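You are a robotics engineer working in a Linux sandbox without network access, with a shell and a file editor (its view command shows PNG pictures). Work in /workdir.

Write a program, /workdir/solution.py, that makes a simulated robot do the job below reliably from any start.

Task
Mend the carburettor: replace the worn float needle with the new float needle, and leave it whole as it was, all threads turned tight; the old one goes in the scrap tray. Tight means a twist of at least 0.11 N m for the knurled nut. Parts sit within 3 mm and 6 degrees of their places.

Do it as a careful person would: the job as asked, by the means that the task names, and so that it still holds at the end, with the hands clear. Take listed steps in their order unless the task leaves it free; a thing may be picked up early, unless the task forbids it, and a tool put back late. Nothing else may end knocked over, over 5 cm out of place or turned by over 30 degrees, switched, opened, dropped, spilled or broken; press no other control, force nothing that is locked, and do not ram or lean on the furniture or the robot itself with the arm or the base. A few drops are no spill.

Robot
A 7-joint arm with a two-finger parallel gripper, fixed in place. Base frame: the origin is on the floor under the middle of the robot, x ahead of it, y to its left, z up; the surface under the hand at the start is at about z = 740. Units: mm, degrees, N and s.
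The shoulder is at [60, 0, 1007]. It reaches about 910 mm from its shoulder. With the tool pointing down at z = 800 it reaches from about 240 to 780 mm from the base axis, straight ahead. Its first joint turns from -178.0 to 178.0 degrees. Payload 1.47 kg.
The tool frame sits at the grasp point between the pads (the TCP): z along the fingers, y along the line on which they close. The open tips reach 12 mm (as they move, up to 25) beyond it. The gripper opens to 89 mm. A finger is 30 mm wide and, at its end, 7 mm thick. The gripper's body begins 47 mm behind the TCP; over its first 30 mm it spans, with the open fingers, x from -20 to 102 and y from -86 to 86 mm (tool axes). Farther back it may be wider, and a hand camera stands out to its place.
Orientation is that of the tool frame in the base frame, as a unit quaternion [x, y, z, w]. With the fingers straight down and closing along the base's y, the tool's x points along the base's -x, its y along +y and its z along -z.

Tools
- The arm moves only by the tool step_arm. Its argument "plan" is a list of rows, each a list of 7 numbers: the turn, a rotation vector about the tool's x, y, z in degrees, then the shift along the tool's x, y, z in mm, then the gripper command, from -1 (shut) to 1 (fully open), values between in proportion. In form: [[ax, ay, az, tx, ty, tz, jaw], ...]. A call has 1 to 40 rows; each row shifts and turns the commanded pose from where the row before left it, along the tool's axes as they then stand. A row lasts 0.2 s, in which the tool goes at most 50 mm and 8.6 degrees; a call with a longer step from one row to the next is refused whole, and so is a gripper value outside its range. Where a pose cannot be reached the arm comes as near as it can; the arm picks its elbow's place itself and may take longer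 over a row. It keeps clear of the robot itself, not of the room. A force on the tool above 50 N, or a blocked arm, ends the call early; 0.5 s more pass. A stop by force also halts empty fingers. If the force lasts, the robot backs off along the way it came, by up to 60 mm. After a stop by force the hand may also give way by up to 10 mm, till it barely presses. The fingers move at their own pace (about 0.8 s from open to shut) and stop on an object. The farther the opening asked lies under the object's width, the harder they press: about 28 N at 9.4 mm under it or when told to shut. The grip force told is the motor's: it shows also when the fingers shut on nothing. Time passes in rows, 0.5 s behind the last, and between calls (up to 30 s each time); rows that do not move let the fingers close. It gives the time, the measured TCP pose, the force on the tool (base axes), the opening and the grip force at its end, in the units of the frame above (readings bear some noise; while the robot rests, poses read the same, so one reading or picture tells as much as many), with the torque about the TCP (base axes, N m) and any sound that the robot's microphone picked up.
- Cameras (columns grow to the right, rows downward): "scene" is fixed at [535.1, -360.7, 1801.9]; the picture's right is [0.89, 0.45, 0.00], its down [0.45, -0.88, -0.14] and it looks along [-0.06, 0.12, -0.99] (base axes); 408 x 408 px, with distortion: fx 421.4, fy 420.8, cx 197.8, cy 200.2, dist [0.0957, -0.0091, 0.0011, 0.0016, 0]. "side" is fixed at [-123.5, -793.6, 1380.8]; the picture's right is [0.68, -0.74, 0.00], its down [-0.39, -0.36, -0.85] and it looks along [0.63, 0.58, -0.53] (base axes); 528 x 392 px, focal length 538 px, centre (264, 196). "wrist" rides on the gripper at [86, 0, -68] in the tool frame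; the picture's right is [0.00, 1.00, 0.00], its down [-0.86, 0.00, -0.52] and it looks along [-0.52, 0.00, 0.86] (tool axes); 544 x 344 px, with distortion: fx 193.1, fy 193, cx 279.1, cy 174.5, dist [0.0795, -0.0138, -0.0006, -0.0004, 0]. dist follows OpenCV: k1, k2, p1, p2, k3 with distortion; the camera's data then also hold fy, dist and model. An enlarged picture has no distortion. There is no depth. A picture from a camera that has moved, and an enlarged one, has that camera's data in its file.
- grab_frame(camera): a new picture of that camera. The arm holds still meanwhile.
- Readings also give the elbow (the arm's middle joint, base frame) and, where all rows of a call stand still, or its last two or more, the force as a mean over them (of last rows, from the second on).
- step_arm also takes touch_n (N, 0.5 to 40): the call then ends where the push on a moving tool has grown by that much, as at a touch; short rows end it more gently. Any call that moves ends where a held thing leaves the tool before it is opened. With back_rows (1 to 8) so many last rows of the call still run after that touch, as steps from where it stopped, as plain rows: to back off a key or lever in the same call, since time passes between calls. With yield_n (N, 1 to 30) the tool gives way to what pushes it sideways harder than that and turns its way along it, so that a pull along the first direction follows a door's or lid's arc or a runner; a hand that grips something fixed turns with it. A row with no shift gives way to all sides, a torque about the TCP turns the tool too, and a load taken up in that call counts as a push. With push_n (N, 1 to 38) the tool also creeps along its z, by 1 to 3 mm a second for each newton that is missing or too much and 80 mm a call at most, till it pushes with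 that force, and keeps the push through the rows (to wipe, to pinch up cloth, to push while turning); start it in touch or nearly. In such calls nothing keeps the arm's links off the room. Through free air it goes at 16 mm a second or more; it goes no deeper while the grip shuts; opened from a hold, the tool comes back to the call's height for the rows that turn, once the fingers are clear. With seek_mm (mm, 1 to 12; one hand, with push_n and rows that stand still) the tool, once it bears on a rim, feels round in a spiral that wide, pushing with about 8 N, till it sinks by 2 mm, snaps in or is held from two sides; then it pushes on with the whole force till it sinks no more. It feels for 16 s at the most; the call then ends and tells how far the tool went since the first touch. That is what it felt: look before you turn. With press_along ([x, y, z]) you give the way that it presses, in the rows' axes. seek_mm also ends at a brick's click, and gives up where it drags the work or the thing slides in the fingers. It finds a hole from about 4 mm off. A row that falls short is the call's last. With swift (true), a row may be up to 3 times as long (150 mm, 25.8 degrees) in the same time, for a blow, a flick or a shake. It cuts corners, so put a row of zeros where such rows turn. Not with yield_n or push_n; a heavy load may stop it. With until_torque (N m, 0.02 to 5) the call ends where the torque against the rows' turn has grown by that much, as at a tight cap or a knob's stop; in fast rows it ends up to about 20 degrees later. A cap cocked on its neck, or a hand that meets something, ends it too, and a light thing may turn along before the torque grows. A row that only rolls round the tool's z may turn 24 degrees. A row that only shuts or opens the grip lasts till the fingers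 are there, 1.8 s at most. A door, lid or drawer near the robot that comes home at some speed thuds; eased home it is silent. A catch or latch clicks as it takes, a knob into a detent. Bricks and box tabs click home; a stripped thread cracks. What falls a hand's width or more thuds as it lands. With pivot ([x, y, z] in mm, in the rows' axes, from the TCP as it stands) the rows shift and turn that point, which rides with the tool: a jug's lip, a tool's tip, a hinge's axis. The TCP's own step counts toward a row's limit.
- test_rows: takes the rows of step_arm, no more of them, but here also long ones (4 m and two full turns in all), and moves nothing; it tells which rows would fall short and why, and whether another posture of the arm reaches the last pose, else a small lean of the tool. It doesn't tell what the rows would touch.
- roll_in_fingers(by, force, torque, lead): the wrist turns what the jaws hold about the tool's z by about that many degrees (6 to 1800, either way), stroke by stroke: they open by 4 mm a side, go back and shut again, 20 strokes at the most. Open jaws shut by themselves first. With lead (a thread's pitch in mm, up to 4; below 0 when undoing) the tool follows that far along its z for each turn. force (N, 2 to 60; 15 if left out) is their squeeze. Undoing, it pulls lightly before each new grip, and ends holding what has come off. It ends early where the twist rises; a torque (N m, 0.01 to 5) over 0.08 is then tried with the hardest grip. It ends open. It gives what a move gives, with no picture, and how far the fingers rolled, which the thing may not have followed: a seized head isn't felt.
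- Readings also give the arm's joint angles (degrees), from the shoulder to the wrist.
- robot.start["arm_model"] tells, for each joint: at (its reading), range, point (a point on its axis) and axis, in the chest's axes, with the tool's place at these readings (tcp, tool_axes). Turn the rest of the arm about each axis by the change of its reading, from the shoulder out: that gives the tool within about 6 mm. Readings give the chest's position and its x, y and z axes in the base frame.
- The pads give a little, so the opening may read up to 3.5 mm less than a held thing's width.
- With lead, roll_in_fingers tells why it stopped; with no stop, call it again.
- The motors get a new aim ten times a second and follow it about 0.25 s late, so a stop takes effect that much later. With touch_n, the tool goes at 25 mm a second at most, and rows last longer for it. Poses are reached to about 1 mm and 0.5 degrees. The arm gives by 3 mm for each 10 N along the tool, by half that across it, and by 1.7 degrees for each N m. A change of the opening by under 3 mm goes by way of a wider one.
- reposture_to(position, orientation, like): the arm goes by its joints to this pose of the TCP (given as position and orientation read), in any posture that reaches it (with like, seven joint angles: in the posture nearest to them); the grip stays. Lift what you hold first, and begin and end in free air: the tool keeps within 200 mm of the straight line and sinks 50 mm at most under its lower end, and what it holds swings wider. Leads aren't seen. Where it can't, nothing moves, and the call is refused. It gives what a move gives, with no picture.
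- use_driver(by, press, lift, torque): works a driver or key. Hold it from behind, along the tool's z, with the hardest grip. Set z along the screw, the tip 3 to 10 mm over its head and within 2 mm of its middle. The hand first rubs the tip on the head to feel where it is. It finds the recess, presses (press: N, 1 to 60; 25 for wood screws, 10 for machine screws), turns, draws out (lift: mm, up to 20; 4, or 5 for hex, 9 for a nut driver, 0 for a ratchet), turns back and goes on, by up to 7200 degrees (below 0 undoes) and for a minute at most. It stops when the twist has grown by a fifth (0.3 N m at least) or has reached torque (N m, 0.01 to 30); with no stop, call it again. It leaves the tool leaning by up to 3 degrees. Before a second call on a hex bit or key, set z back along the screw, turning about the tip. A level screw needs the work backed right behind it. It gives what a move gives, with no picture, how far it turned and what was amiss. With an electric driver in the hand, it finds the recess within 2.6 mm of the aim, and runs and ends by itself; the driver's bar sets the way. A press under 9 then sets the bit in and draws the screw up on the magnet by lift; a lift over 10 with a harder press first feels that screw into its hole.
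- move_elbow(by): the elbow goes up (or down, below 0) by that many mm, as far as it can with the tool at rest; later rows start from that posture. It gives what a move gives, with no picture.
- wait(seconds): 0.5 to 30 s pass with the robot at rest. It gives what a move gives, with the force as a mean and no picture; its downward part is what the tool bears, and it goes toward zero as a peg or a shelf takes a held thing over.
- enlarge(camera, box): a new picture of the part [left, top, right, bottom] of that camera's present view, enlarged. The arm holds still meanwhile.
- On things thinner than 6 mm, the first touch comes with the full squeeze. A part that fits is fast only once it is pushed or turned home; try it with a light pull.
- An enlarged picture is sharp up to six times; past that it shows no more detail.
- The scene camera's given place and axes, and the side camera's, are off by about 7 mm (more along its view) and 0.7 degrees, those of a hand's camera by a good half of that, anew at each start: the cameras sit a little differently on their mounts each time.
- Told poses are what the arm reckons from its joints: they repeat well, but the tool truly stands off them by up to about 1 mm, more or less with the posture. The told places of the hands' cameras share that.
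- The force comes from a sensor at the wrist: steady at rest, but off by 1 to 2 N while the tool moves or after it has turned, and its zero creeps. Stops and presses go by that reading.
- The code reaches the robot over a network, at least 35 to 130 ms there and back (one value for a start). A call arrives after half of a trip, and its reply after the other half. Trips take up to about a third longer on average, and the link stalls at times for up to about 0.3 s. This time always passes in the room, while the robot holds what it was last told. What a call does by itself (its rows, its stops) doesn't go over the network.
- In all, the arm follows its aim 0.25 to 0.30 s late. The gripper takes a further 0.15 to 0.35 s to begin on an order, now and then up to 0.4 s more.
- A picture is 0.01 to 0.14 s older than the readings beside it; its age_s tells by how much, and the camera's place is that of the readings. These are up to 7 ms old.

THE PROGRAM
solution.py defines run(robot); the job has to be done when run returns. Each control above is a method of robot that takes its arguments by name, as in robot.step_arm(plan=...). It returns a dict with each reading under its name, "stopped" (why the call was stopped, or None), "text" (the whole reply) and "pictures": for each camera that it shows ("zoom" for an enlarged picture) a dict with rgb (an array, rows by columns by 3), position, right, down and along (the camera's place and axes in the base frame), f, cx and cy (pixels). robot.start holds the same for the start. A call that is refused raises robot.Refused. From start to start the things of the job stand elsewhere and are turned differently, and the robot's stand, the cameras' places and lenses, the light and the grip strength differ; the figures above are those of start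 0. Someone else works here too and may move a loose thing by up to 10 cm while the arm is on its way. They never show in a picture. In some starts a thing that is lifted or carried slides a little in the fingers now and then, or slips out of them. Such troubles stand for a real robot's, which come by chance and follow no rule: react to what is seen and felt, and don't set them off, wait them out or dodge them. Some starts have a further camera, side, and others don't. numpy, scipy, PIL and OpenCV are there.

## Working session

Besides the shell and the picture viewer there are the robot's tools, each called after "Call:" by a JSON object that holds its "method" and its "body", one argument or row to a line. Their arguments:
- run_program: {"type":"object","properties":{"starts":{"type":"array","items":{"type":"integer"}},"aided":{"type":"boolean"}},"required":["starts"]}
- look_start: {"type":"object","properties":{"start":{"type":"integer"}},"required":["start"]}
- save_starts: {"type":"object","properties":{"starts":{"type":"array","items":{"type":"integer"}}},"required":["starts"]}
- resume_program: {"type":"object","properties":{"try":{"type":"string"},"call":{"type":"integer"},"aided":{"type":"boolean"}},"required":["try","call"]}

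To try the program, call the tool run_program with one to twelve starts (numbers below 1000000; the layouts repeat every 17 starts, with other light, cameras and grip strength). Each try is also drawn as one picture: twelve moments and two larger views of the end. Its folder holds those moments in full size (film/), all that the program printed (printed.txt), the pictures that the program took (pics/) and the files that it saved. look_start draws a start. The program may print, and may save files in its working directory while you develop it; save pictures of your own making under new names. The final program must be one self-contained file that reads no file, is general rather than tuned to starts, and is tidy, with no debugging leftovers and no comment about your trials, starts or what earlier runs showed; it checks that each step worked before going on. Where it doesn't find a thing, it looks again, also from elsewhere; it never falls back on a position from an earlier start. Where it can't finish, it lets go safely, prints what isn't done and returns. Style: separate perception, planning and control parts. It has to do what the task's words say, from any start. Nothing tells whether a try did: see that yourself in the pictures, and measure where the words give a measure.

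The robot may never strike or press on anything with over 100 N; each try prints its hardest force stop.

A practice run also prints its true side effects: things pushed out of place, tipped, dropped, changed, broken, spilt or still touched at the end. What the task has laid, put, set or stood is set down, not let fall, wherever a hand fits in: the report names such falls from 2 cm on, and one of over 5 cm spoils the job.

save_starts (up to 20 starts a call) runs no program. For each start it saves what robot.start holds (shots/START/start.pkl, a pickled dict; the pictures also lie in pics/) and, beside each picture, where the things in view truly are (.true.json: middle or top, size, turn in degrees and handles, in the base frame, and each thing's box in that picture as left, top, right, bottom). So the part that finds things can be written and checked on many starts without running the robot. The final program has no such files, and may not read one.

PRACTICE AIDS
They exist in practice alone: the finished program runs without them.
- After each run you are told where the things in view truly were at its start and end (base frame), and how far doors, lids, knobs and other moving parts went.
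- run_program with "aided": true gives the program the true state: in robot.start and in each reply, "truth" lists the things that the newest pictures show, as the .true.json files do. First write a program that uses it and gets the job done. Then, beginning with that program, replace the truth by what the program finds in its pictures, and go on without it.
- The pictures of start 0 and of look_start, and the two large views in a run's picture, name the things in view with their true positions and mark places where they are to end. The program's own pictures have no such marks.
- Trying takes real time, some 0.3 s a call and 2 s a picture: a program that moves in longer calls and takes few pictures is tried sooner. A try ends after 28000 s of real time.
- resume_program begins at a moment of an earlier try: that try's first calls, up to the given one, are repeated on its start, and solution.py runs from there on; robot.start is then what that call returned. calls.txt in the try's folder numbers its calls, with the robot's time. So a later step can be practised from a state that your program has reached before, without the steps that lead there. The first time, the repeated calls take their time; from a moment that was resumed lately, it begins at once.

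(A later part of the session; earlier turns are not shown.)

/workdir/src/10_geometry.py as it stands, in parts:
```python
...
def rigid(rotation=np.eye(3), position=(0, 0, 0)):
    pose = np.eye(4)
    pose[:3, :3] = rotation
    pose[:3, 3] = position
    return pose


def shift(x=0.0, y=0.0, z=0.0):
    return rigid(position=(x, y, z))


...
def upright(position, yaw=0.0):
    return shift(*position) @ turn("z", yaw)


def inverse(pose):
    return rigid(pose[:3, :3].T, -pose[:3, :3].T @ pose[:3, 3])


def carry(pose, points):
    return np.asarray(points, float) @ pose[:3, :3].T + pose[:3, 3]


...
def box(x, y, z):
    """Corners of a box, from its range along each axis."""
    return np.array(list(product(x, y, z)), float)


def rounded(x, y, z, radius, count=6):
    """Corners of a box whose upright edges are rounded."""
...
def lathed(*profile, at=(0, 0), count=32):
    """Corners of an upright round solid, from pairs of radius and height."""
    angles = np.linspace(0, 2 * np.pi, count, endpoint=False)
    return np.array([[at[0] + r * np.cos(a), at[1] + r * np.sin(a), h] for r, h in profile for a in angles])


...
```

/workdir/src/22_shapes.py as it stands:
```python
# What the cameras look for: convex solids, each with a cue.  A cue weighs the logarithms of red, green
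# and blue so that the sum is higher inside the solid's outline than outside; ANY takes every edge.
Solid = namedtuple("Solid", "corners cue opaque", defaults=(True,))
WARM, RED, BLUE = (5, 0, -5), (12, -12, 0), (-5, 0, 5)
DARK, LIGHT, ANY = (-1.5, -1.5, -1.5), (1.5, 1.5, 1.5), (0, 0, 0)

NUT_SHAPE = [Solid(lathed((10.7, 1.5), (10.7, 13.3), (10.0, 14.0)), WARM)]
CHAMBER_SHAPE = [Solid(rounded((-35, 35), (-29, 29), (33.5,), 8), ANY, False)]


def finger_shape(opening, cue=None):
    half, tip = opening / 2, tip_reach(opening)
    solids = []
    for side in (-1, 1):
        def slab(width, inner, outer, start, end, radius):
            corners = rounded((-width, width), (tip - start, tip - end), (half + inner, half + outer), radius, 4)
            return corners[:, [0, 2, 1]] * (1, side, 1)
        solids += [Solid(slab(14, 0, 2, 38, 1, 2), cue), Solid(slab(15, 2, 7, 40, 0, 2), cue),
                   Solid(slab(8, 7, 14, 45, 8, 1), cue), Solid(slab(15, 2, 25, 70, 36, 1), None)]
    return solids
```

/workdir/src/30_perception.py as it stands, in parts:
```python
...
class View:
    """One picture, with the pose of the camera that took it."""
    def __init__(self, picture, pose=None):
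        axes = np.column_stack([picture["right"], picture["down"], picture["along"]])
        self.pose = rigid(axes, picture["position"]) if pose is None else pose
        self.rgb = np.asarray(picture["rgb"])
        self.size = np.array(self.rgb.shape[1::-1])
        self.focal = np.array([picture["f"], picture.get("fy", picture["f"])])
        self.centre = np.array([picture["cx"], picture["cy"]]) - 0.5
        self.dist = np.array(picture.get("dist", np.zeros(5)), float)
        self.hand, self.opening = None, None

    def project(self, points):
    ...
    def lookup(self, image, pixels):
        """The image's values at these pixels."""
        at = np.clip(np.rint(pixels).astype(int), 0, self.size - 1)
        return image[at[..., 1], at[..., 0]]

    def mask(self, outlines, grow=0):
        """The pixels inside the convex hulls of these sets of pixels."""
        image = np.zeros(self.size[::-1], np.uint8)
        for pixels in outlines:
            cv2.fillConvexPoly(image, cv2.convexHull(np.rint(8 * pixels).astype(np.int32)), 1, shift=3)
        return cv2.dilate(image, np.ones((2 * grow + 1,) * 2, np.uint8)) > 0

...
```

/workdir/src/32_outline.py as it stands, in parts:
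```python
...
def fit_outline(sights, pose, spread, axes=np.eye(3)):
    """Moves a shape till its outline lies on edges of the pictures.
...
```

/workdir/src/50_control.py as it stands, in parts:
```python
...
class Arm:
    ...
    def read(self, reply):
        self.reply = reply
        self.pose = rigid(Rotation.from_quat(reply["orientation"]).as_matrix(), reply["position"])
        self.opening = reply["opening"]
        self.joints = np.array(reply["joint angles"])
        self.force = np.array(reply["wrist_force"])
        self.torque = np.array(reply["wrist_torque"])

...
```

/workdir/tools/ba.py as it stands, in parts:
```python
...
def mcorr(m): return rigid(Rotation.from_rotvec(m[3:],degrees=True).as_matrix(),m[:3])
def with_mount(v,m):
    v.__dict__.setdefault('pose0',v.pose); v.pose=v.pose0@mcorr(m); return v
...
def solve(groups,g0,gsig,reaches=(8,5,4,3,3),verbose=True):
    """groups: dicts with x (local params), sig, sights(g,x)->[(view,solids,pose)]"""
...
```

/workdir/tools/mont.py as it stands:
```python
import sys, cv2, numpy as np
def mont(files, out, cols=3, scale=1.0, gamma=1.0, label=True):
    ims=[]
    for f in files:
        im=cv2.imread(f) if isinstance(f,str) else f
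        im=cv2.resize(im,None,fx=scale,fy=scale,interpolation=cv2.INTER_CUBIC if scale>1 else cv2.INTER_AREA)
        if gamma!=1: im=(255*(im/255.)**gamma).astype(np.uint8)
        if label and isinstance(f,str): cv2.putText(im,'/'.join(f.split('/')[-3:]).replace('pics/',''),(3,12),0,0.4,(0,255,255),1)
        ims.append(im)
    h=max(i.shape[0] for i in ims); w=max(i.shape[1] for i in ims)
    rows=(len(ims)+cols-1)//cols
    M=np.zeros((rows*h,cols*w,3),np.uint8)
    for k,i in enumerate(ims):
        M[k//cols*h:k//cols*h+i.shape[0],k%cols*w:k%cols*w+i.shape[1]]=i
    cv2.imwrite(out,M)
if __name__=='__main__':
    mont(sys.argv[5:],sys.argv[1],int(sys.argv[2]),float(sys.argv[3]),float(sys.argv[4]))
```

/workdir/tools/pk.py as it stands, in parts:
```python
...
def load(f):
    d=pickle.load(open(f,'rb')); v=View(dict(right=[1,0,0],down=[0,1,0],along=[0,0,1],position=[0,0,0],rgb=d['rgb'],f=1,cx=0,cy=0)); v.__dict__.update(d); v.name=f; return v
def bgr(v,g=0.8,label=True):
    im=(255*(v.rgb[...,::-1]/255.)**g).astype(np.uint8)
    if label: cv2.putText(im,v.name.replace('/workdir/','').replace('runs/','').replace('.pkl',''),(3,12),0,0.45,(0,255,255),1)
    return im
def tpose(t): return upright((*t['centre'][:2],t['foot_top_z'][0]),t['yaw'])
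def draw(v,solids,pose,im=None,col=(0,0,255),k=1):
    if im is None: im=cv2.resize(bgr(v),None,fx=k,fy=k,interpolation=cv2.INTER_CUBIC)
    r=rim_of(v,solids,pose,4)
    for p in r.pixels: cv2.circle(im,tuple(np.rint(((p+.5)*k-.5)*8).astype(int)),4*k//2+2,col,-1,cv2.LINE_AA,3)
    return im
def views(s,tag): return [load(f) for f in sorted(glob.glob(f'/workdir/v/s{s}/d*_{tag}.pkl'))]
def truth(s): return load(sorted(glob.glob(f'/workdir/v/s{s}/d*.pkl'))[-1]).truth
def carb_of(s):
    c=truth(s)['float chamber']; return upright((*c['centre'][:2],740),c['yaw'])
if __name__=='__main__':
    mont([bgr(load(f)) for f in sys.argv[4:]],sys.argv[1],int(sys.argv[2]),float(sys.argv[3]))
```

View /workdir/v/a.png

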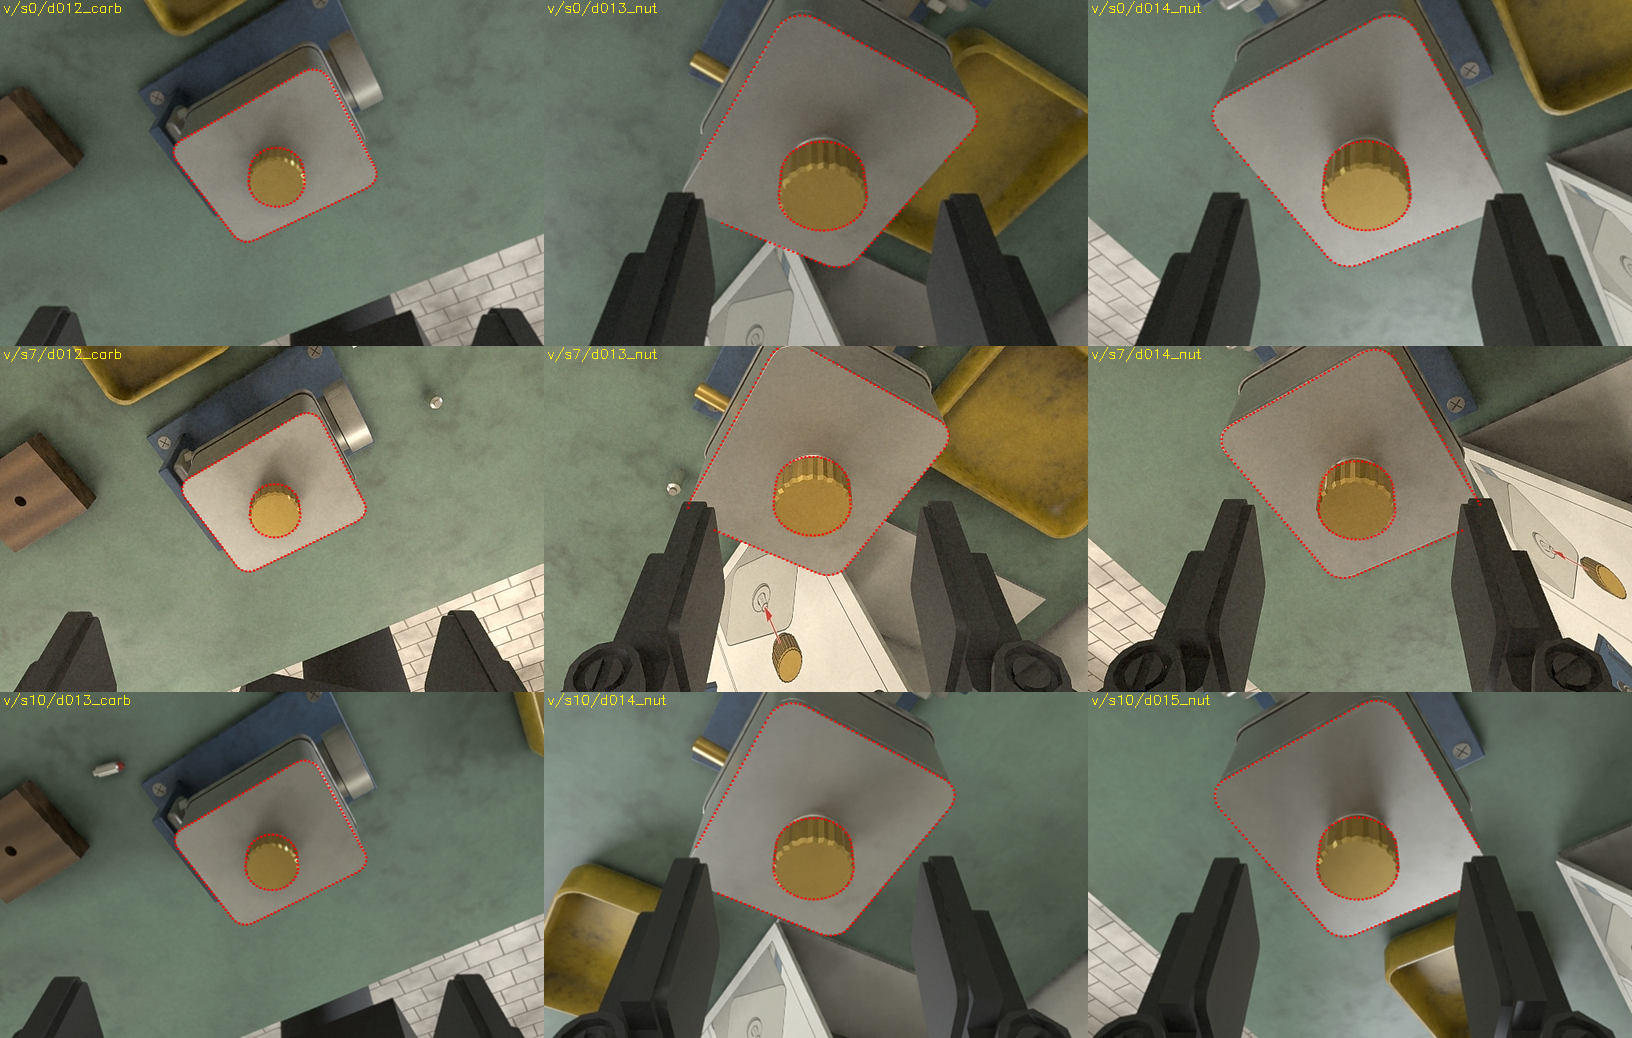

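```bash
cd /workdir; sed -i 's|4\*k//2+2|int(2*k+2)|' tools/pk.py; python3 - <<'EOF'
s=open('/workdir/src/22_shapes.py').read()
i=s.index("        solids += [Solid(slab(14"); j=s.index("    return solids")
s=s[:i]+"""        solids += [Solid(slab(14.5, 0, 2.5, 33, 1.4, 2.2), cue), Solid(slab(16, 2, 6.9, 35, 0.7, 2.7), cue),
                   Solid(slab(8, 6, 13.9, 45, 10.7, 1), cue), Solid(slab(17, -2, 30, 70, 29, 1), None)]
"""+s[j:]
s=s.replace("lathed((10.7, 1.5), (10.7, 13.3), (10.0, 14.0))","lathed((10.9, 4.2), (10.9, 13.2), (10.2, 14.0))").replace("(33.5,), 8)","(33.1,), 7)")
open('/workdir/src/22_shapes.py','w').write(s)
EOF
cat > tools/t4.py <<'EOF'
from ba import *
M=pickle.load(open('/workdir/v/mounts.pkl','rb'))
ims=[]
for s in range(17):
    vs=views(s,'fing')
    for v in vs: v.hidden=v.mask([])
    cam=vs[0].pose
    sights=[(v,[x._replace(corners=carry(inverse(cam)@vs[0].hand,x.corners)) for x in finger_shape(v.opening,DARK)]) for v in vs]
    f=fit_outline(sights,cam,(12,12,16,0,0,0),cam[:3,:3])
    f=fit_outline(sights,f.pose,(1,1,1,.1,.1,.1),cam[:3,:3])
    corr=inverse(inverse(cam)@f.pose)   # true cam = told cam @ corr
    B=mcorr(M[s][:6]); out=[]
    for P in ((0,0,20),(0,0,80),(0,0,300)):
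        q=carry(inverse(cam@B)@vs[0].hand,P); out.append(carry(inverse(vs[0].hand)@cam@corr,q)-P)
    print(s,'%.2f'%f.support,*out)
    if s in(0,13): ims+=[draw(v,so,f.pose) for v,so in sights]
mont(ims,'v/a.png',3)
EOF
time python3 tools/t4.py
```

```text
0 0.75 [ 0.05 -0.05  0.03] [0.05 0.22 0.02] [ 0.04  1.23 -0.01]
1 0.74 [ 0.07 -0.01 -1.22] [ 0.19  0.12 -1.21] [ 0.63  0.6  -1.16]
2 0.75 [-0.17 -0.13  0.77] [-0.07 -0.23  0.75] [ 0.29 -0.61  0.67]
3 0.79 [-0.01 -0.13  0.51] [ 0.08 -0.07  0.52] [0.42 0.13 0.53]
4 0.74 [-0.15  0.08  0.32] [-0.57  0.07  0.32] [-2.12  0.02  0.33]
5 0.72 [0.3  0.08 0.1 ] [0.56 0.06 0.09] [ 1.5  -0.04  0.06]
6 0.79 [-0.34  0.26 -0.32] [-0.53  0.14 -0.32] [-1.22 -0.3  -0.29]
7 0.77 [-0.05 -0.06  1.3 ] [-0.08  0.18  1.3 ] [-0.18  1.03  1.31]
8 0.74 [ 0.12 -0.15 -0.02] [ 0.14 -0.02 -0.02] [ 0.23  0.47 -0.02]
9 0.72 [0.07 0.21 0.2 ] [0.17 0.16 0.21] [ 0.5  -0.03  0.24]
10 0.75 [-0.18 -0.05  0.29] [-0.    0.04  0.3 ] [0.65 0.36 0.33]
11 0.78 [-0.25  0.03  0.27] [-0.29  0.23  0.28] [-0.43  0.96  0.29]
12 0.76 [0.07 0.07 0.14] [-0.04  0.38  0.14] [-0.46  1.53  0.15]
13 0.78 [0.05 0.04 0.08] [-0.1   0.2   0.09] [-0.67  0.82  0.1 ]
14 0.79 [-0.17  0.19 -0.36] [-0.23  0.26 -0.35] [-0.45  0.51 -0.3 ]
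15 0.71 [ 0.06  0.04 -0.16] [ 0.39 -0.05 -0.16] [ 1.58 -0.38 -0.19]
16 0.76 [0.15 0.03 1.06] [-0.2  -0.04  1.06] [-1.47 -0.33  1.06]
real	0m8.444s
user	0m14.347s
sys	0m0.345s
```

View /workdir/v/a.png

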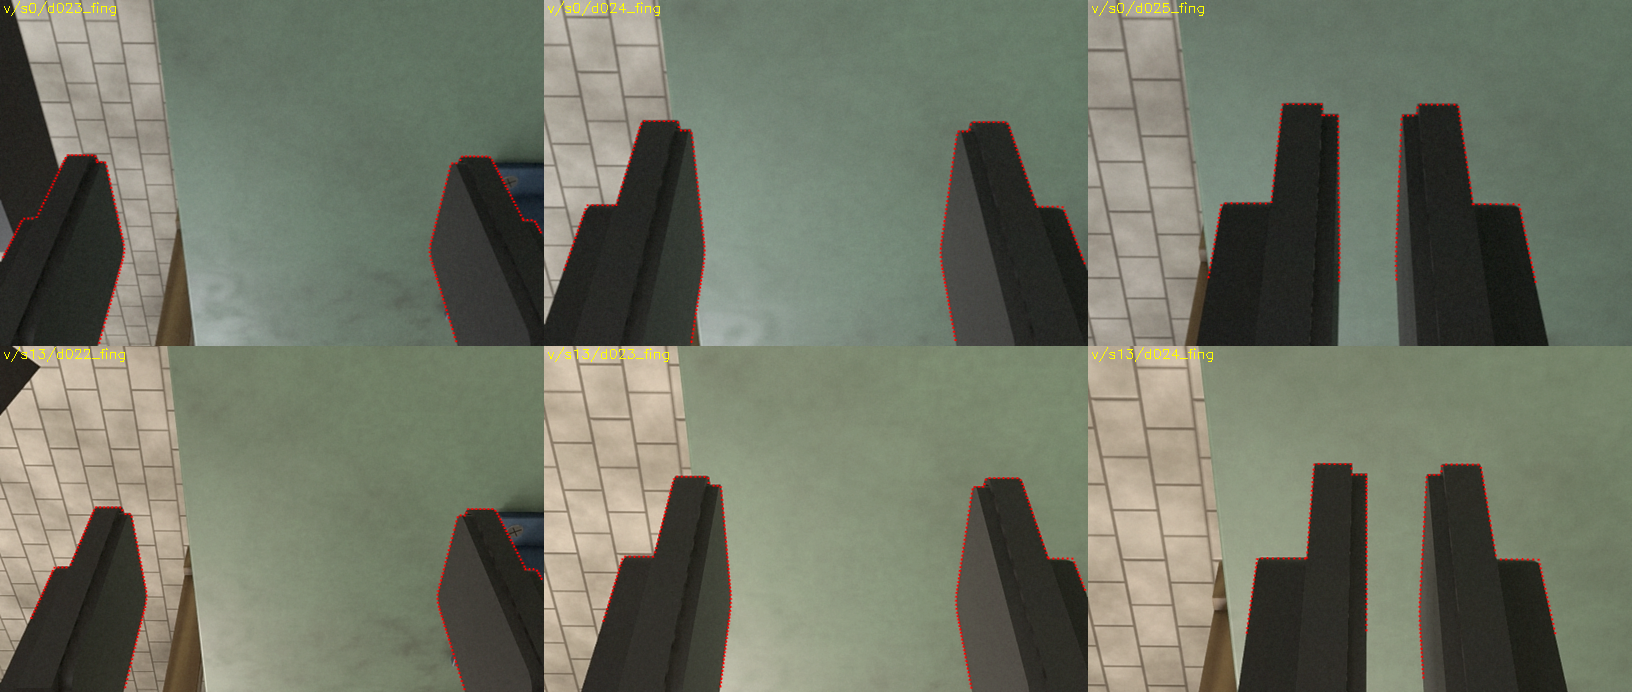

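```bash
cd /workdir; cat > tools/t5.py <<'EOF'
from ba import *
M=pickle.load(open('/workdir/v/mounts.pkl','rb'))
import matplotlib; matplotlib.use('Agg')
EOF
python3 tools/t5.py 2>&1 | tail -1; cat > tools/t5.py <<'EOF'
from ba import *
M=pickle.load(open('/workdir/v/mounts.pkl','rb'))
def ring(x,y,z,n=6): return np.array([[a,b,z] for a in np.linspace(*x,n) for b in np.linspace(*y,n)])
for tag in ('over','scene0'):
  S={}
  for s in range(17):
    v=views(s,tag)[0]; T=truth(s); C=carb_of(s)
    if tag=='over': with_mount(v,M[s][:6])
    pts=dict(bench=carry(C,ring((-100,100),(-150,-80),0)),blue=carry(C,ring((-68,-62),(-25,25),6)),top=carry(C,ring((18,28),(-20,20),105)),nut=carry(C,ring((-4,4),(-4,4),121)),
      tray=carry(tpose(T['scrap tray']),ring((-30,30),(-20,20),4)),block=carry(tpose(T['needle block']),ring((-25,25),(-20,20),20)),
      paper=carry(tpose(T['carburettor leaflet']),[[x,-80,25] for x in range(-200,-60,5)]),wall=carry(C,[[x,230,40] for x in range(-200,0,10)]),floor=carry(C,ring((250,300),(-300,-260),0)))
    for k,P in pts.items():
        l=np.median(v.lookup(v.logs,v.project(P)),0); S.setdefault(k,[]).append([l[0]-l[1],l[2]-l[1],l.mean()])
  print(tag)
  B=np.array(S['bench'])
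  for k,x in S.items():
    x=np.array(x); print('%6s'%k,np.percentile(x,[5,50,95],axis=0).T.ravel(),' rel',np.percentile(x-B,[5,50,95],axis=0).T.ravel())
def ortho(v,P,xr,yr,z,k):
    X,Y=np.meshgrid(np.arange(*xr,1/k),np.arange(*yr,1/k)[::-1]); uv=v.project(carry(P,np.dstack([X,Y,X*0+z]))).astype(np.float32)
    return cv2.remap(bgr(v,label=False),uv[...,0],uv[...,1],cv2.INTER_CUBIC)
mont([bgr(views(s,'over')[0]) for s in (0,1,2,3,4,8,10,12,16)],'v/a.png',3)
EOF
python3 tools/t5.py
```

```text
ModuleNotFoundError: No module named 'matplotlib'
over
 bench [-0.2  -0.15 -0.1  -0.24 -0.22 -0.17  4.38  4.51  4.69]  rel [0. 0. 0. 0. 0. 0. 0. 0. 0.]
  blue [-0.21 -0.14 -0.11  0.08  0.12  0.17  3.82  3.96  4.11]  rel [-0.03 -0.02  0.01  0.31  0.33  0.37 -0.69 -0.59 -0.39]
   top [ 0.02  0.07  0.11 -0.2  -0.17 -0.11  4.51  4.61  4.83]  rel [0.19 0.21 0.22 0.04 0.05 0.07 0.05 0.12 0.19]
   nut [ 0.23  0.27  0.31 -0.92 -0.87 -0.81  4.21  4.31  4.52]  rel [ 0.41  0.42  0.42 -0.68 -0.66 -0.63 -0.29 -0.18 -0.09]
  tray [ 0.19  0.24  0.27 -1.13 -1.02 -0.92  4.04  4.27  4.44]  rel [ 0.37  0.38  0.4  -0.9  -0.8  -0.75 -0.46 -0.23 -0.16]
 block [ 0.23  0.29  0.32 -0.42 -0.39 -0.35  3.97  4.17  4.31]  rel [ 0.41  0.43  0.44 -0.19 -0.17 -0.15 -0.46 -0.38 -0.21]
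 paper [-0.    0.04  0.09 -0.18 -0.15 -0.09  4.88  5.02  5.21]  rel [0.17 0.19 0.2  0.05 0.08 0.09 0.44 0.53 0.58]
  wall [-0.01  0.05  0.08 -0.17 -0.14 -0.1   4.64  4.83  4.97]  rel [0.17 0.19 0.2  0.06 0.08 0.1  0.12 0.26 0.44]
 floor [-0.01  0.07  0.1  -0.19 -0.13 -0.05  2.95  3.25  3.4 ]  rel [ 0.18  0.2   0.22  0.05  0.08  0.12 -1.6  -1.29 -1.08]
scene0
 bench [-0.17 -0.15 -0.09 -0.25 -0.22 -0.15  4.29  4.44  4.77]  rel [0. 0. 0. 0. 0. 0. 0. 0. 0.]
  blue [-0.21 -0.14  0.06 -0.22  0.03  0.17  3.69  3.94  4.64]  rel [-0.05 -0.01  0.22  0.01  0.23  0.37 -0.8  -0.46  0.15]
   top [-0.04  0.05  0.09 -0.26 -0.16 -0.11  4.25  4.54  4.73]  rel [ 0.04  0.21  0.22 -0.05  0.05  0.07 -0.19  0.11  0.16]
   nut [ 0.01  0.08  0.28 -0.86 -0.26 -0.14  4.21  4.43  4.62]  rel [ 0.1   0.24  0.41 -0.63 -0.07  0.05 -0.24 -0.02  0.12]
  tray [ 0.2   0.23  0.26 -1.14 -1.02 -0.91  3.87  4.19  4.34]  rel [ 0.33  0.38  0.4  -0.95 -0.82 -0.68 -0.62 -0.28 -0.16]
 block [ 0.03  0.21  0.3  -0.41 -0.35 -0.05  3.82  4.1   5.1 ]  rel [ 0.17  0.3   0.42 -0.21 -0.15  0.17 -0.6  -0.36  0.7 ]
 paper [ 0.01  0.04  0.07 -0.16 -0.13 -0.09  4.91  4.98  5.13]  rel [0.15 0.19 0.21 0.04 0.08 0.11 0.37 0.54 0.73]
  wall [-0.07  0.02  0.06 -0.2  -0.14 -0.09  3.99  4.77  5.05]  rel [ 0.02  0.18  0.2  -0.01  0.08  0.1  -0.47  0.21  0.62]
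 floor [ 0.01  0.06  0.1  -0.18 -0.13 -0.04  4.47  4.9   5.37]  rel [0.13 0.22 0.23 0.06 0.08 0.14 0.07 0.4  0.68]
```

View /workdir/v/a.png

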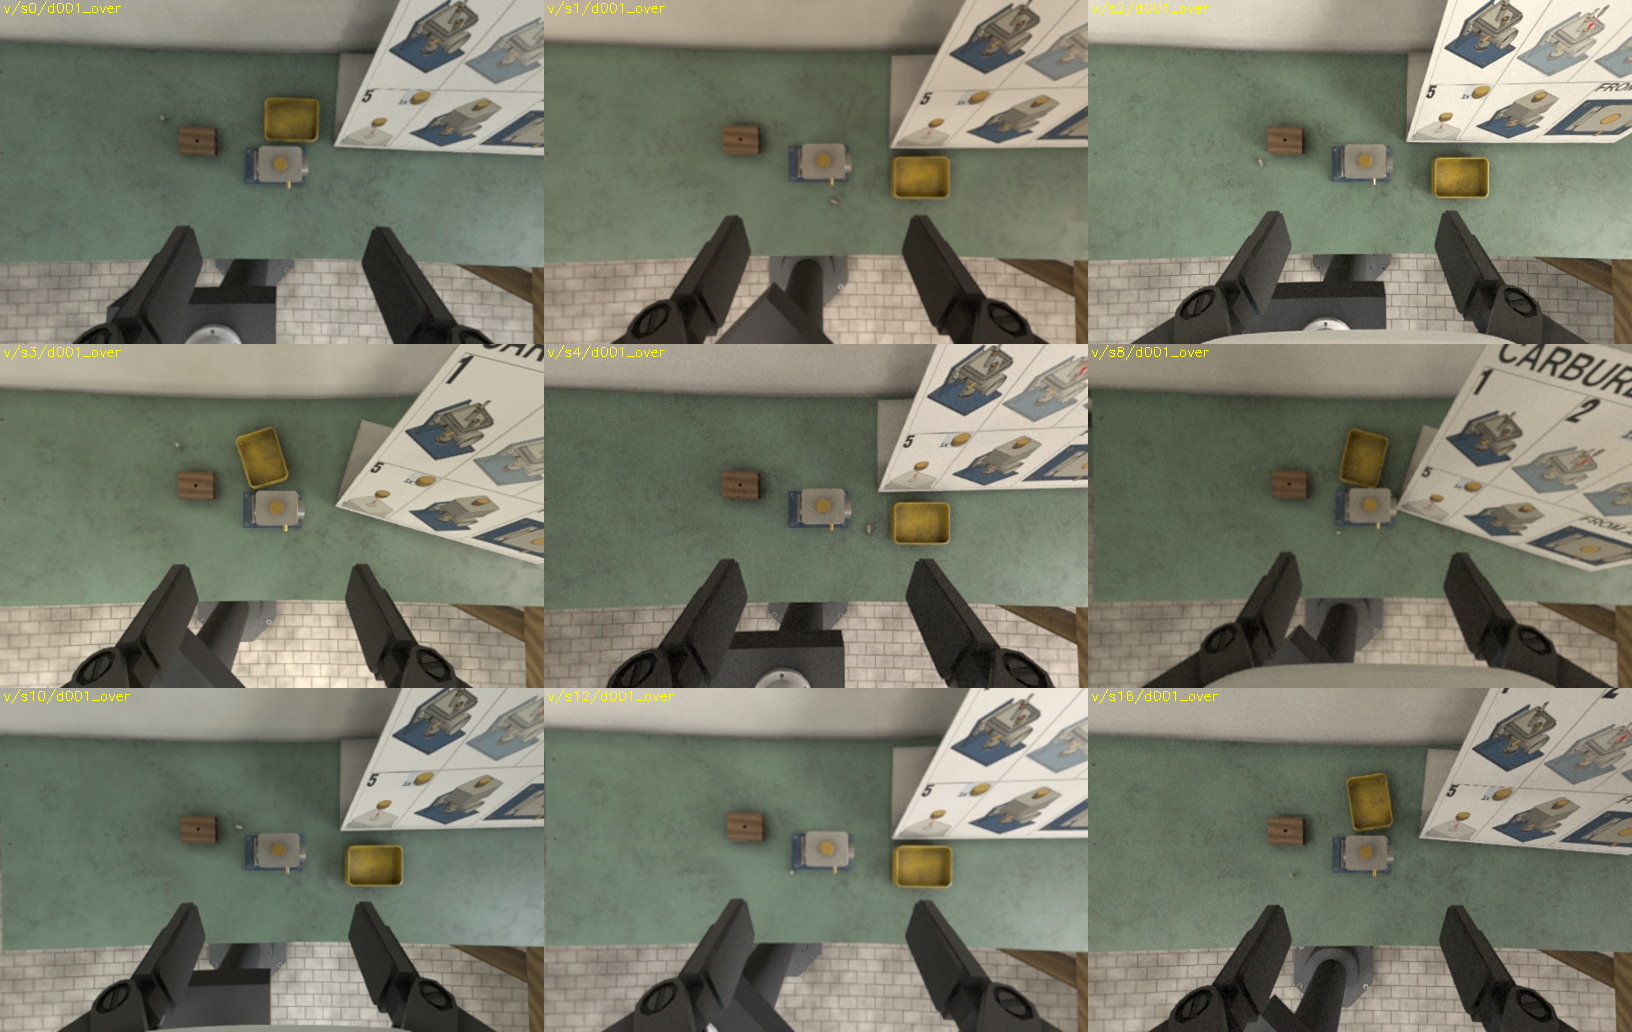

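```bash
cd /workdir; cat > tools/t6.py <<'EOF'
from ba import *
M=pickle.load(open('/workdir/v/mounts.pkl','rb'))
def ortho(v,O,ex,ey,xr,yr,k,grid=10):
    X,Y=np.meshgrid(np.arange(*xr,1/k),np.arange(*yr,1/k)[::-1]); uv=v.project(O+X[...,None]*ex+Y[...,None]*ey).astype(np.float32)
    im=cv2.remap(bgr(v,label=False),uv[...,0],uv[...,1],cv2.INTER_CUBIC); ov=im.copy()
    for x in range(-200,200,grid): cv2.line(ov,(int((x-xr[0])*k),0),(int((x-xr[0])*k),9999),(0,0,255) if x else (255,0,0),1); cv2.putText(im,str(x),(int((x-xr[0])*k),10),0,.3,(0,255,255))
    for y in range(-200,200,grid): cv2.line(ov,(0,int((yr[1]-y)*k)),(9999,int((yr[1]-y)*k)),(0,0,255) if y else (255,0,0),1); cv2.putText(im,str(y),(0,int((yr[1]-y)*k)),0,.3,(0,255,255))
    return cv2.addWeighted(im,.8,ov,.2,0)
def old(f,m=M[0][:6]):
    d=pickle.load(open(f,'rb')); v=View(d); v.name=f
    if abs(d['position'][2]-d['tp'][2]-68)<60 and np.linalg.norm(d['position']-d['tp'])<120:
        v.hand=rigid(d['tR'],d['tp']); v.opening=d['op']; s0=views(0,'over')[0]; v.pose=v.hand@inverse(s0.hand)@s0.pose; with_mount(v,m)
    return v
if __name__=='__main__':
    ims=[]
    for s in (4,):
        C=carb_of(s)@upright((*M[s][6:8],0),M[s][8])
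        for v in views(s,'carb'): ims.append(ortho(with_mount(v,M[s][:6]),carry(C,(0,0,6)),C[:3,0],C[:3,1],(-85,75),(-60,60),3.6))
    C=carb_of(0)
    for f,y in (('runs/008_start0/d08_z.pkl',-29),('runs/003_start0/d06_z.pkl',-29),('runs/008_start0/d06_z.pkl',0)):
        v=old(f); ims.append(cv2.resize(bgr(v),None,fx=1.1,fy=1.1))
    mont(ims,'v/a.png',3)
EOF
python3 tools/t6.py
```

```text
(no output)
```

View /workdir/v/a.png

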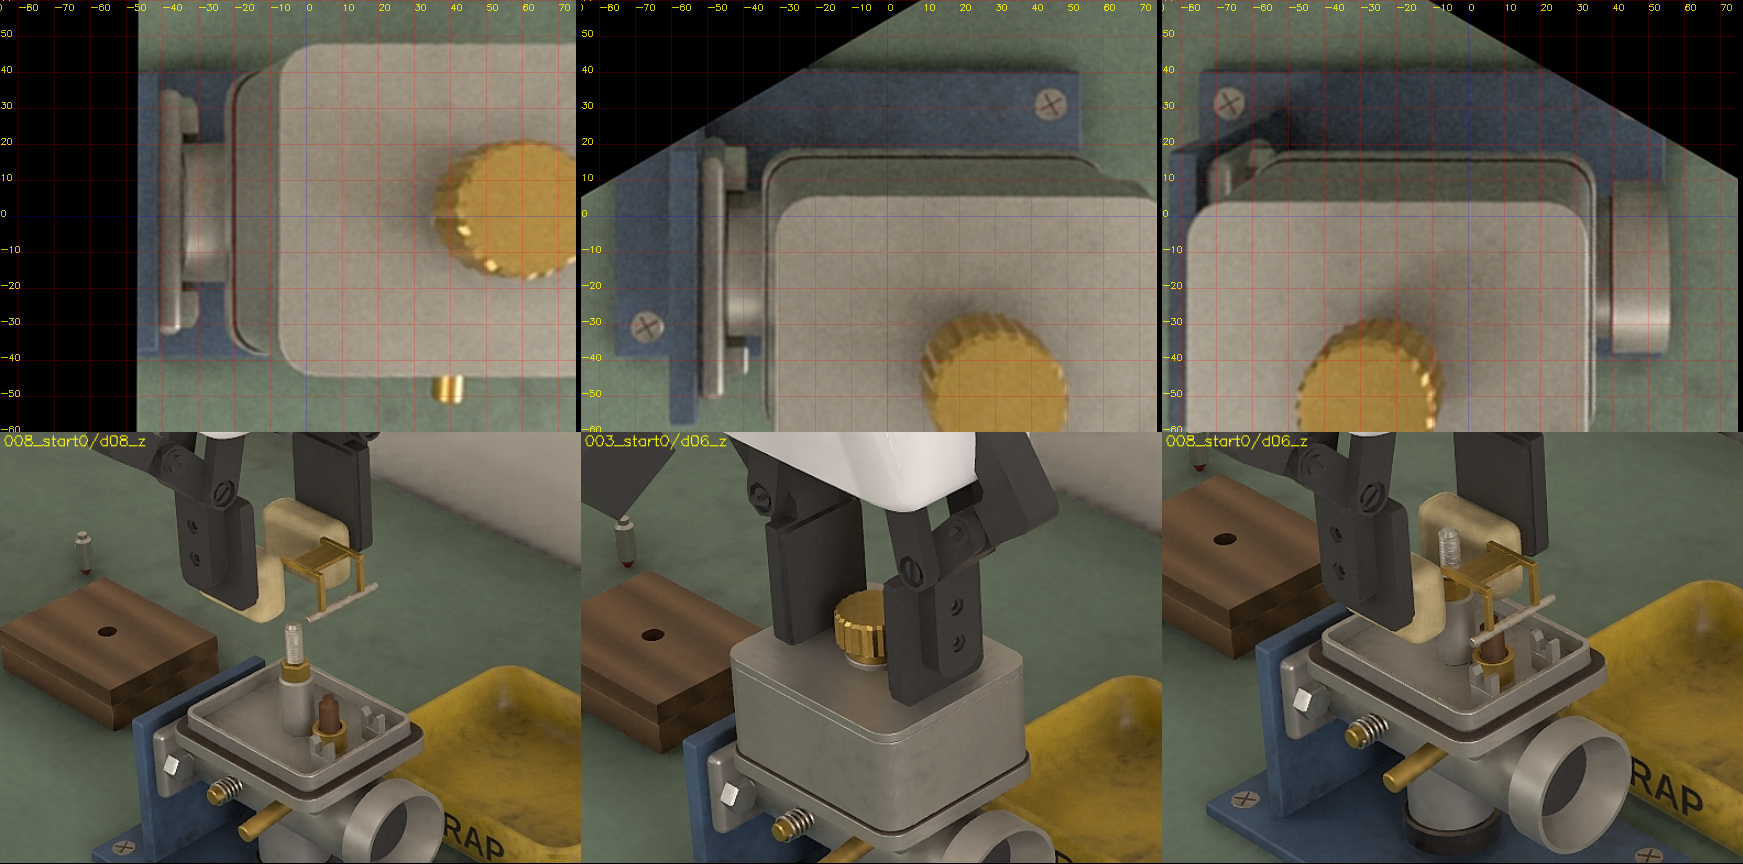

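```bash
cd /workdir; python3 tools/mont.py v/a.png 6 0.55 0.8 runs/005_start0/d*.png runs/008_start0/d1[2-7]*.png runs/011_start0/d*.png
```

```text
(no output)
```

View /workdir/v/a.png

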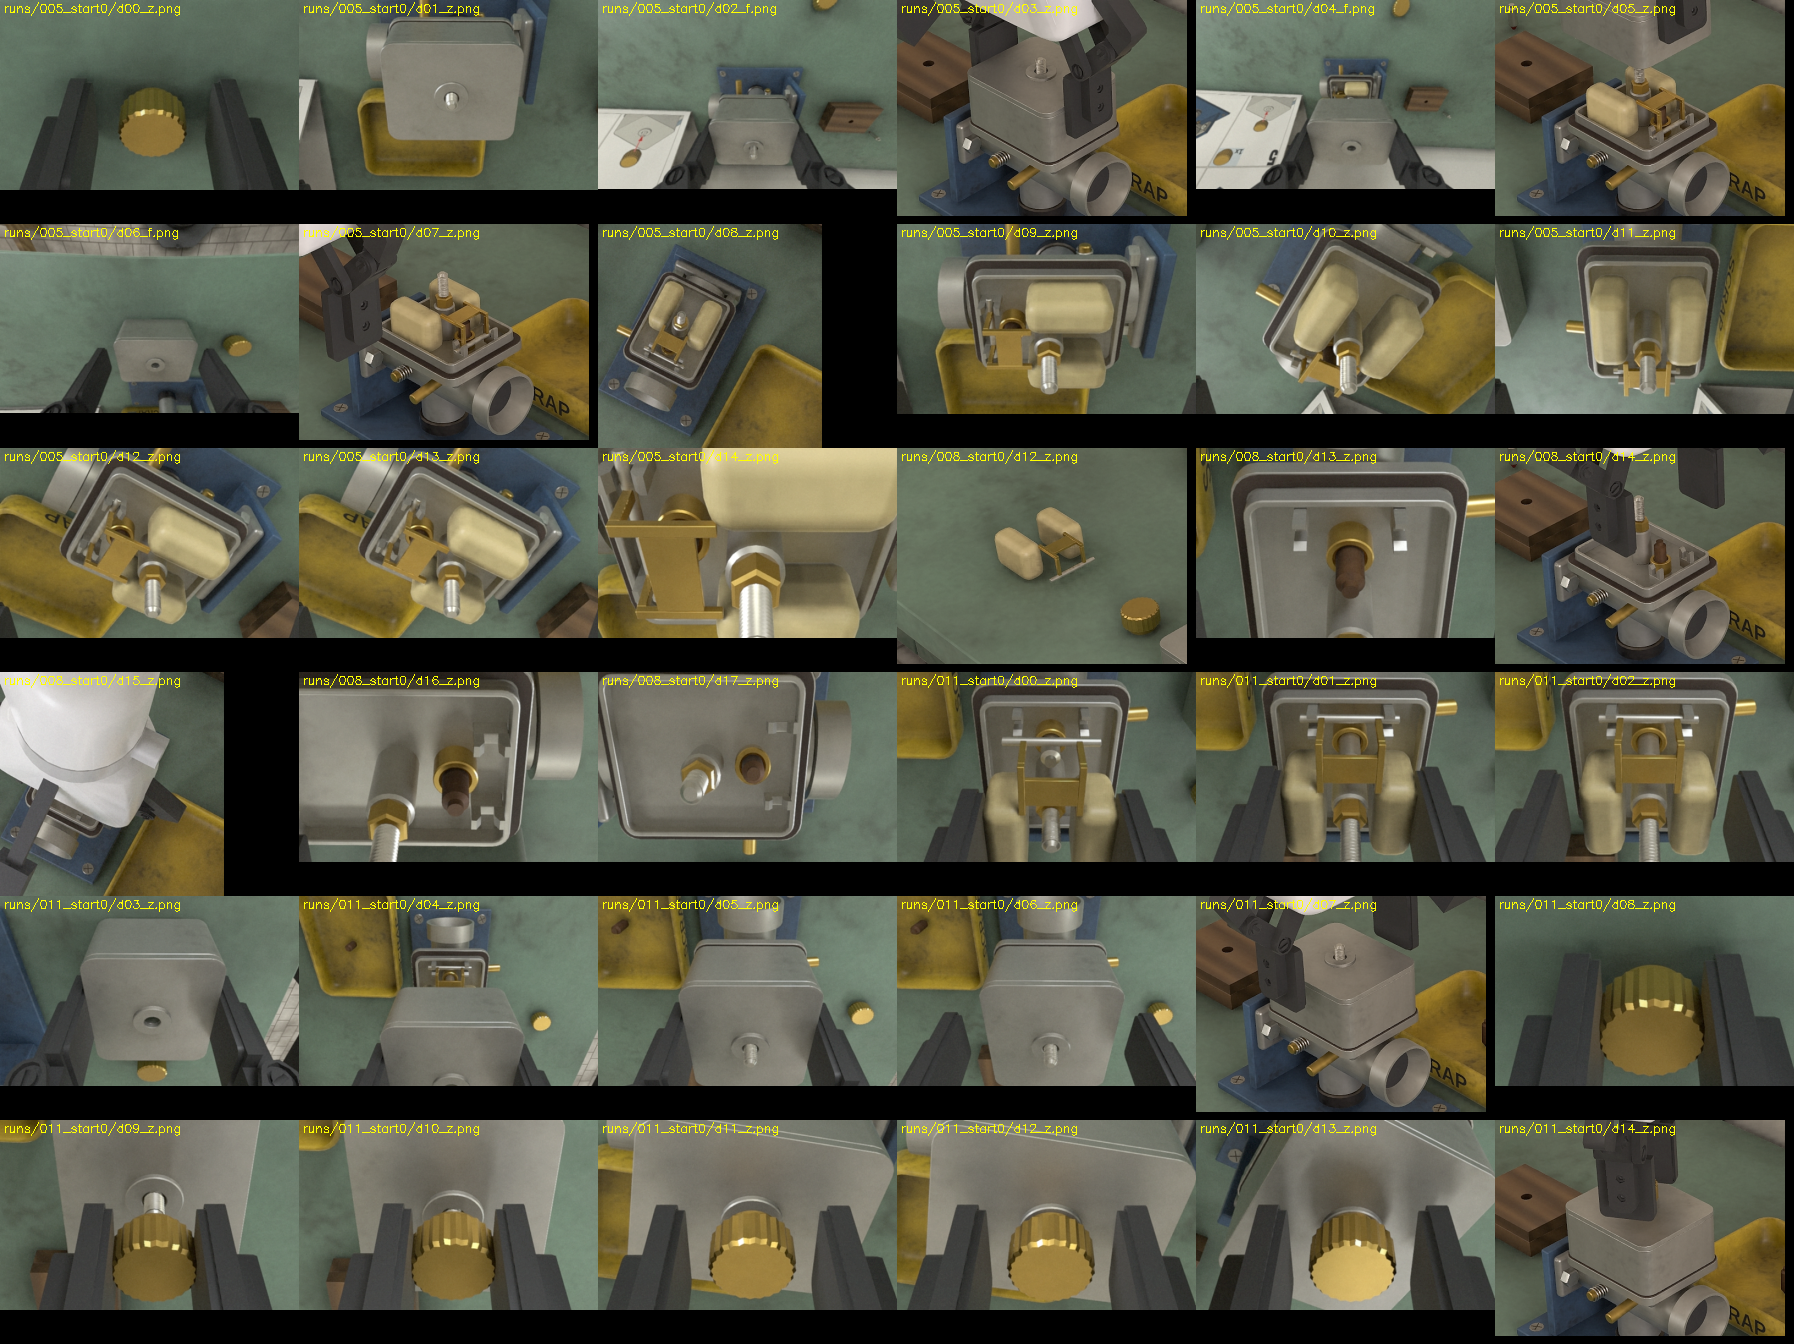

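```bash
cd /workdir; cat >> src/10_geometry.py <<'EOF'
def pebble(x, y, z, radius):
    """Corners of a box with all its edges rounded."""
    rings = []
    for angle in np.radians([0, 30, 60, 90]):
        inset, rise = radius * (1 - np.cos(angle)), radius * (1 - np.sin(angle))
        rings.append(rounded((x[0] + inset, x[1] - inset), (y[0] + inset, y[1] - inset),
                             (z[0] + rise, z[1] - rise), radius - inset, 4))
    return np.vstack(rings)


EOF
cat > tools/t7.py <<'EOF'
from t6 import *
C=carb_of(0)@upright((*M[0][6:8],0),M[0][8])
def fl(g):
    S=[]
    for s in (-1,1):
        S+=[Solid(pebble((g['x0'],g['x1']),(g['y0'],g['y1']),(g['z0'],g['z1']),g['r'])*(1,s,1),WARM),
            Solid(box((g['a0'],g['a1']),(g['ay0'],g['ay1']),(g['az0'],g['az1']))*(1,s,1),WARM),
            Solid(box((g['a1']-2,g['a1']),(g['ay0'],g['ay1']),(g['pz'],g['az1']))*(1,s,1),WARM)]
    S+=[Solid(box((g['p0'],g['p1']),(-9,9),(g['tz']-1,g['tz'])),WARM), Solid(lathed((g['pr'],-g['pl']),(g['pr'],g['pl']),at=(g['px'],g['pz']),count=12)[:,[0,2,1]],LIGHT)]
    return S
post=[Solid(lathed((5.5,0),(5.5,24),(4.5,31)),None),Solid(lathed((3,0),(3,41.5)),None)]
def body(g,seat):
    S=[Solid(rounded((-g['gx'],g['gx']),(-g['gy'],g['gy']),(g['gz'],),g['gr']),DARK,False)]
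    if seat: S+=[Solid(lathed((g['sr'],g['s0']),(g['sr'],g['s1']),at=(g['sx'],0)),WARM),Solid(lathed((3.6,7),(3.6,20),at=(16,0)),None)]
    return S+post+[Solid(rounded((-32.5,32.5),(-26.5,26.5),(0,5),5),None)]
inplace=[old(f) for f in ['runs/005_start0/d%02d_z.pkl'%i for i in (9,10,11,12)]+['runs/008_start0/d00_z.pkl','runs/008_start0/d02_z.pkl','runs/011_start0/d02_z.pkl']]
opened=[old(f) for f in ['runs/008_start0/d%02d_z.pkl'%i for i in (13,16,17)]+['runs/010_start0/d07_z.pkl']]
bench=[old('runs/008_start0/d%02d_z.pkl'%i) for i in (9,10)]
g0=dict(x0=-24,x1=7,y0=8,y1=22.5,z0=0,z1=22,r=4,a0=6,a1=25,ay0=8.5,ay1=10.5,az0=20,az1=23,p0=11,p1=20,tz=22,px=25,pz=7,pr=1.25,pl=17,gx=35,gy=29,gz=0,gr=7,sr=5.7,s0=0,s1=8,sx=16)
def s1(g,x):
    P=C@shift(z=72)@shift(*x[:3]); F=fl(g)
    return [(v,F+post,P) for v in inplace]+[(v,body(g,0)+[s._replace(cue=None) for s in F],P) for v in inplace]+[(v,body(g,1),P) for v in opened]
def s2(g,x): return [(v,fl(g),upright((341+x[0],35+x[1],740+x[2]),-90+x[3])) for v in bench]
groups=[dict(x=np.zeros(3),sig=np.array([.1,.1,.1]),sights=s1),dict(x=np.zeros(4),sig=np.array([2,2,.3,2]),sights=s2)]
g=solve(groups,g0,{k:2 for k in g0},reaches=(12,10,8,8,6,5,4,3,3),verbose=False); print({k:round(float(x),1) for k,x in g.items()},[G['x'] for G in groups])
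a=s1(g,groups[0]['x']); n=len(inplace)
ims=[draw(*a[i+n],im=draw(*a[i]),col=(255,0,0)) for i in range(6)]+[draw(*x) for x in a[2*n:]+s2(g,groups[1]['x'])]
mont(ims,'v/a.png',3)
EOF
time python3 tools/t7.py
```

```text
{'x0': -24.7, 'x1': 9.0, 'y0': 8.1, 'y1': 22.5, 'z0': 0.2, 'z1': 23.8, 'r': 4.3, 'a0': 6.4, 'a1': 26.3, 'ay0': 8.1, 'ay1': 10.0, 'az0': 20.6, 'az1': 22.7, 'p0': 10.9, 'p1': 21.3, 'tz': 22.1, 'px': 25.3, 'pz': 8.3, 'pr': 1.2, 'pl': 16.0, 'gx': 35.6, 'gy': 29.5, 'gz': -0.4, 'gr': 7.0, 'sr': 5.7, 's0': 0.0, 's1': 8.0, 'sx': 16.0} [array([ 0.06, -0.02,  0.01]), array([-0.36, -0.13, -0.01,  0.1 ])]
real	0m11.931s
user	0m12.000s
sys	0m0.165s
```

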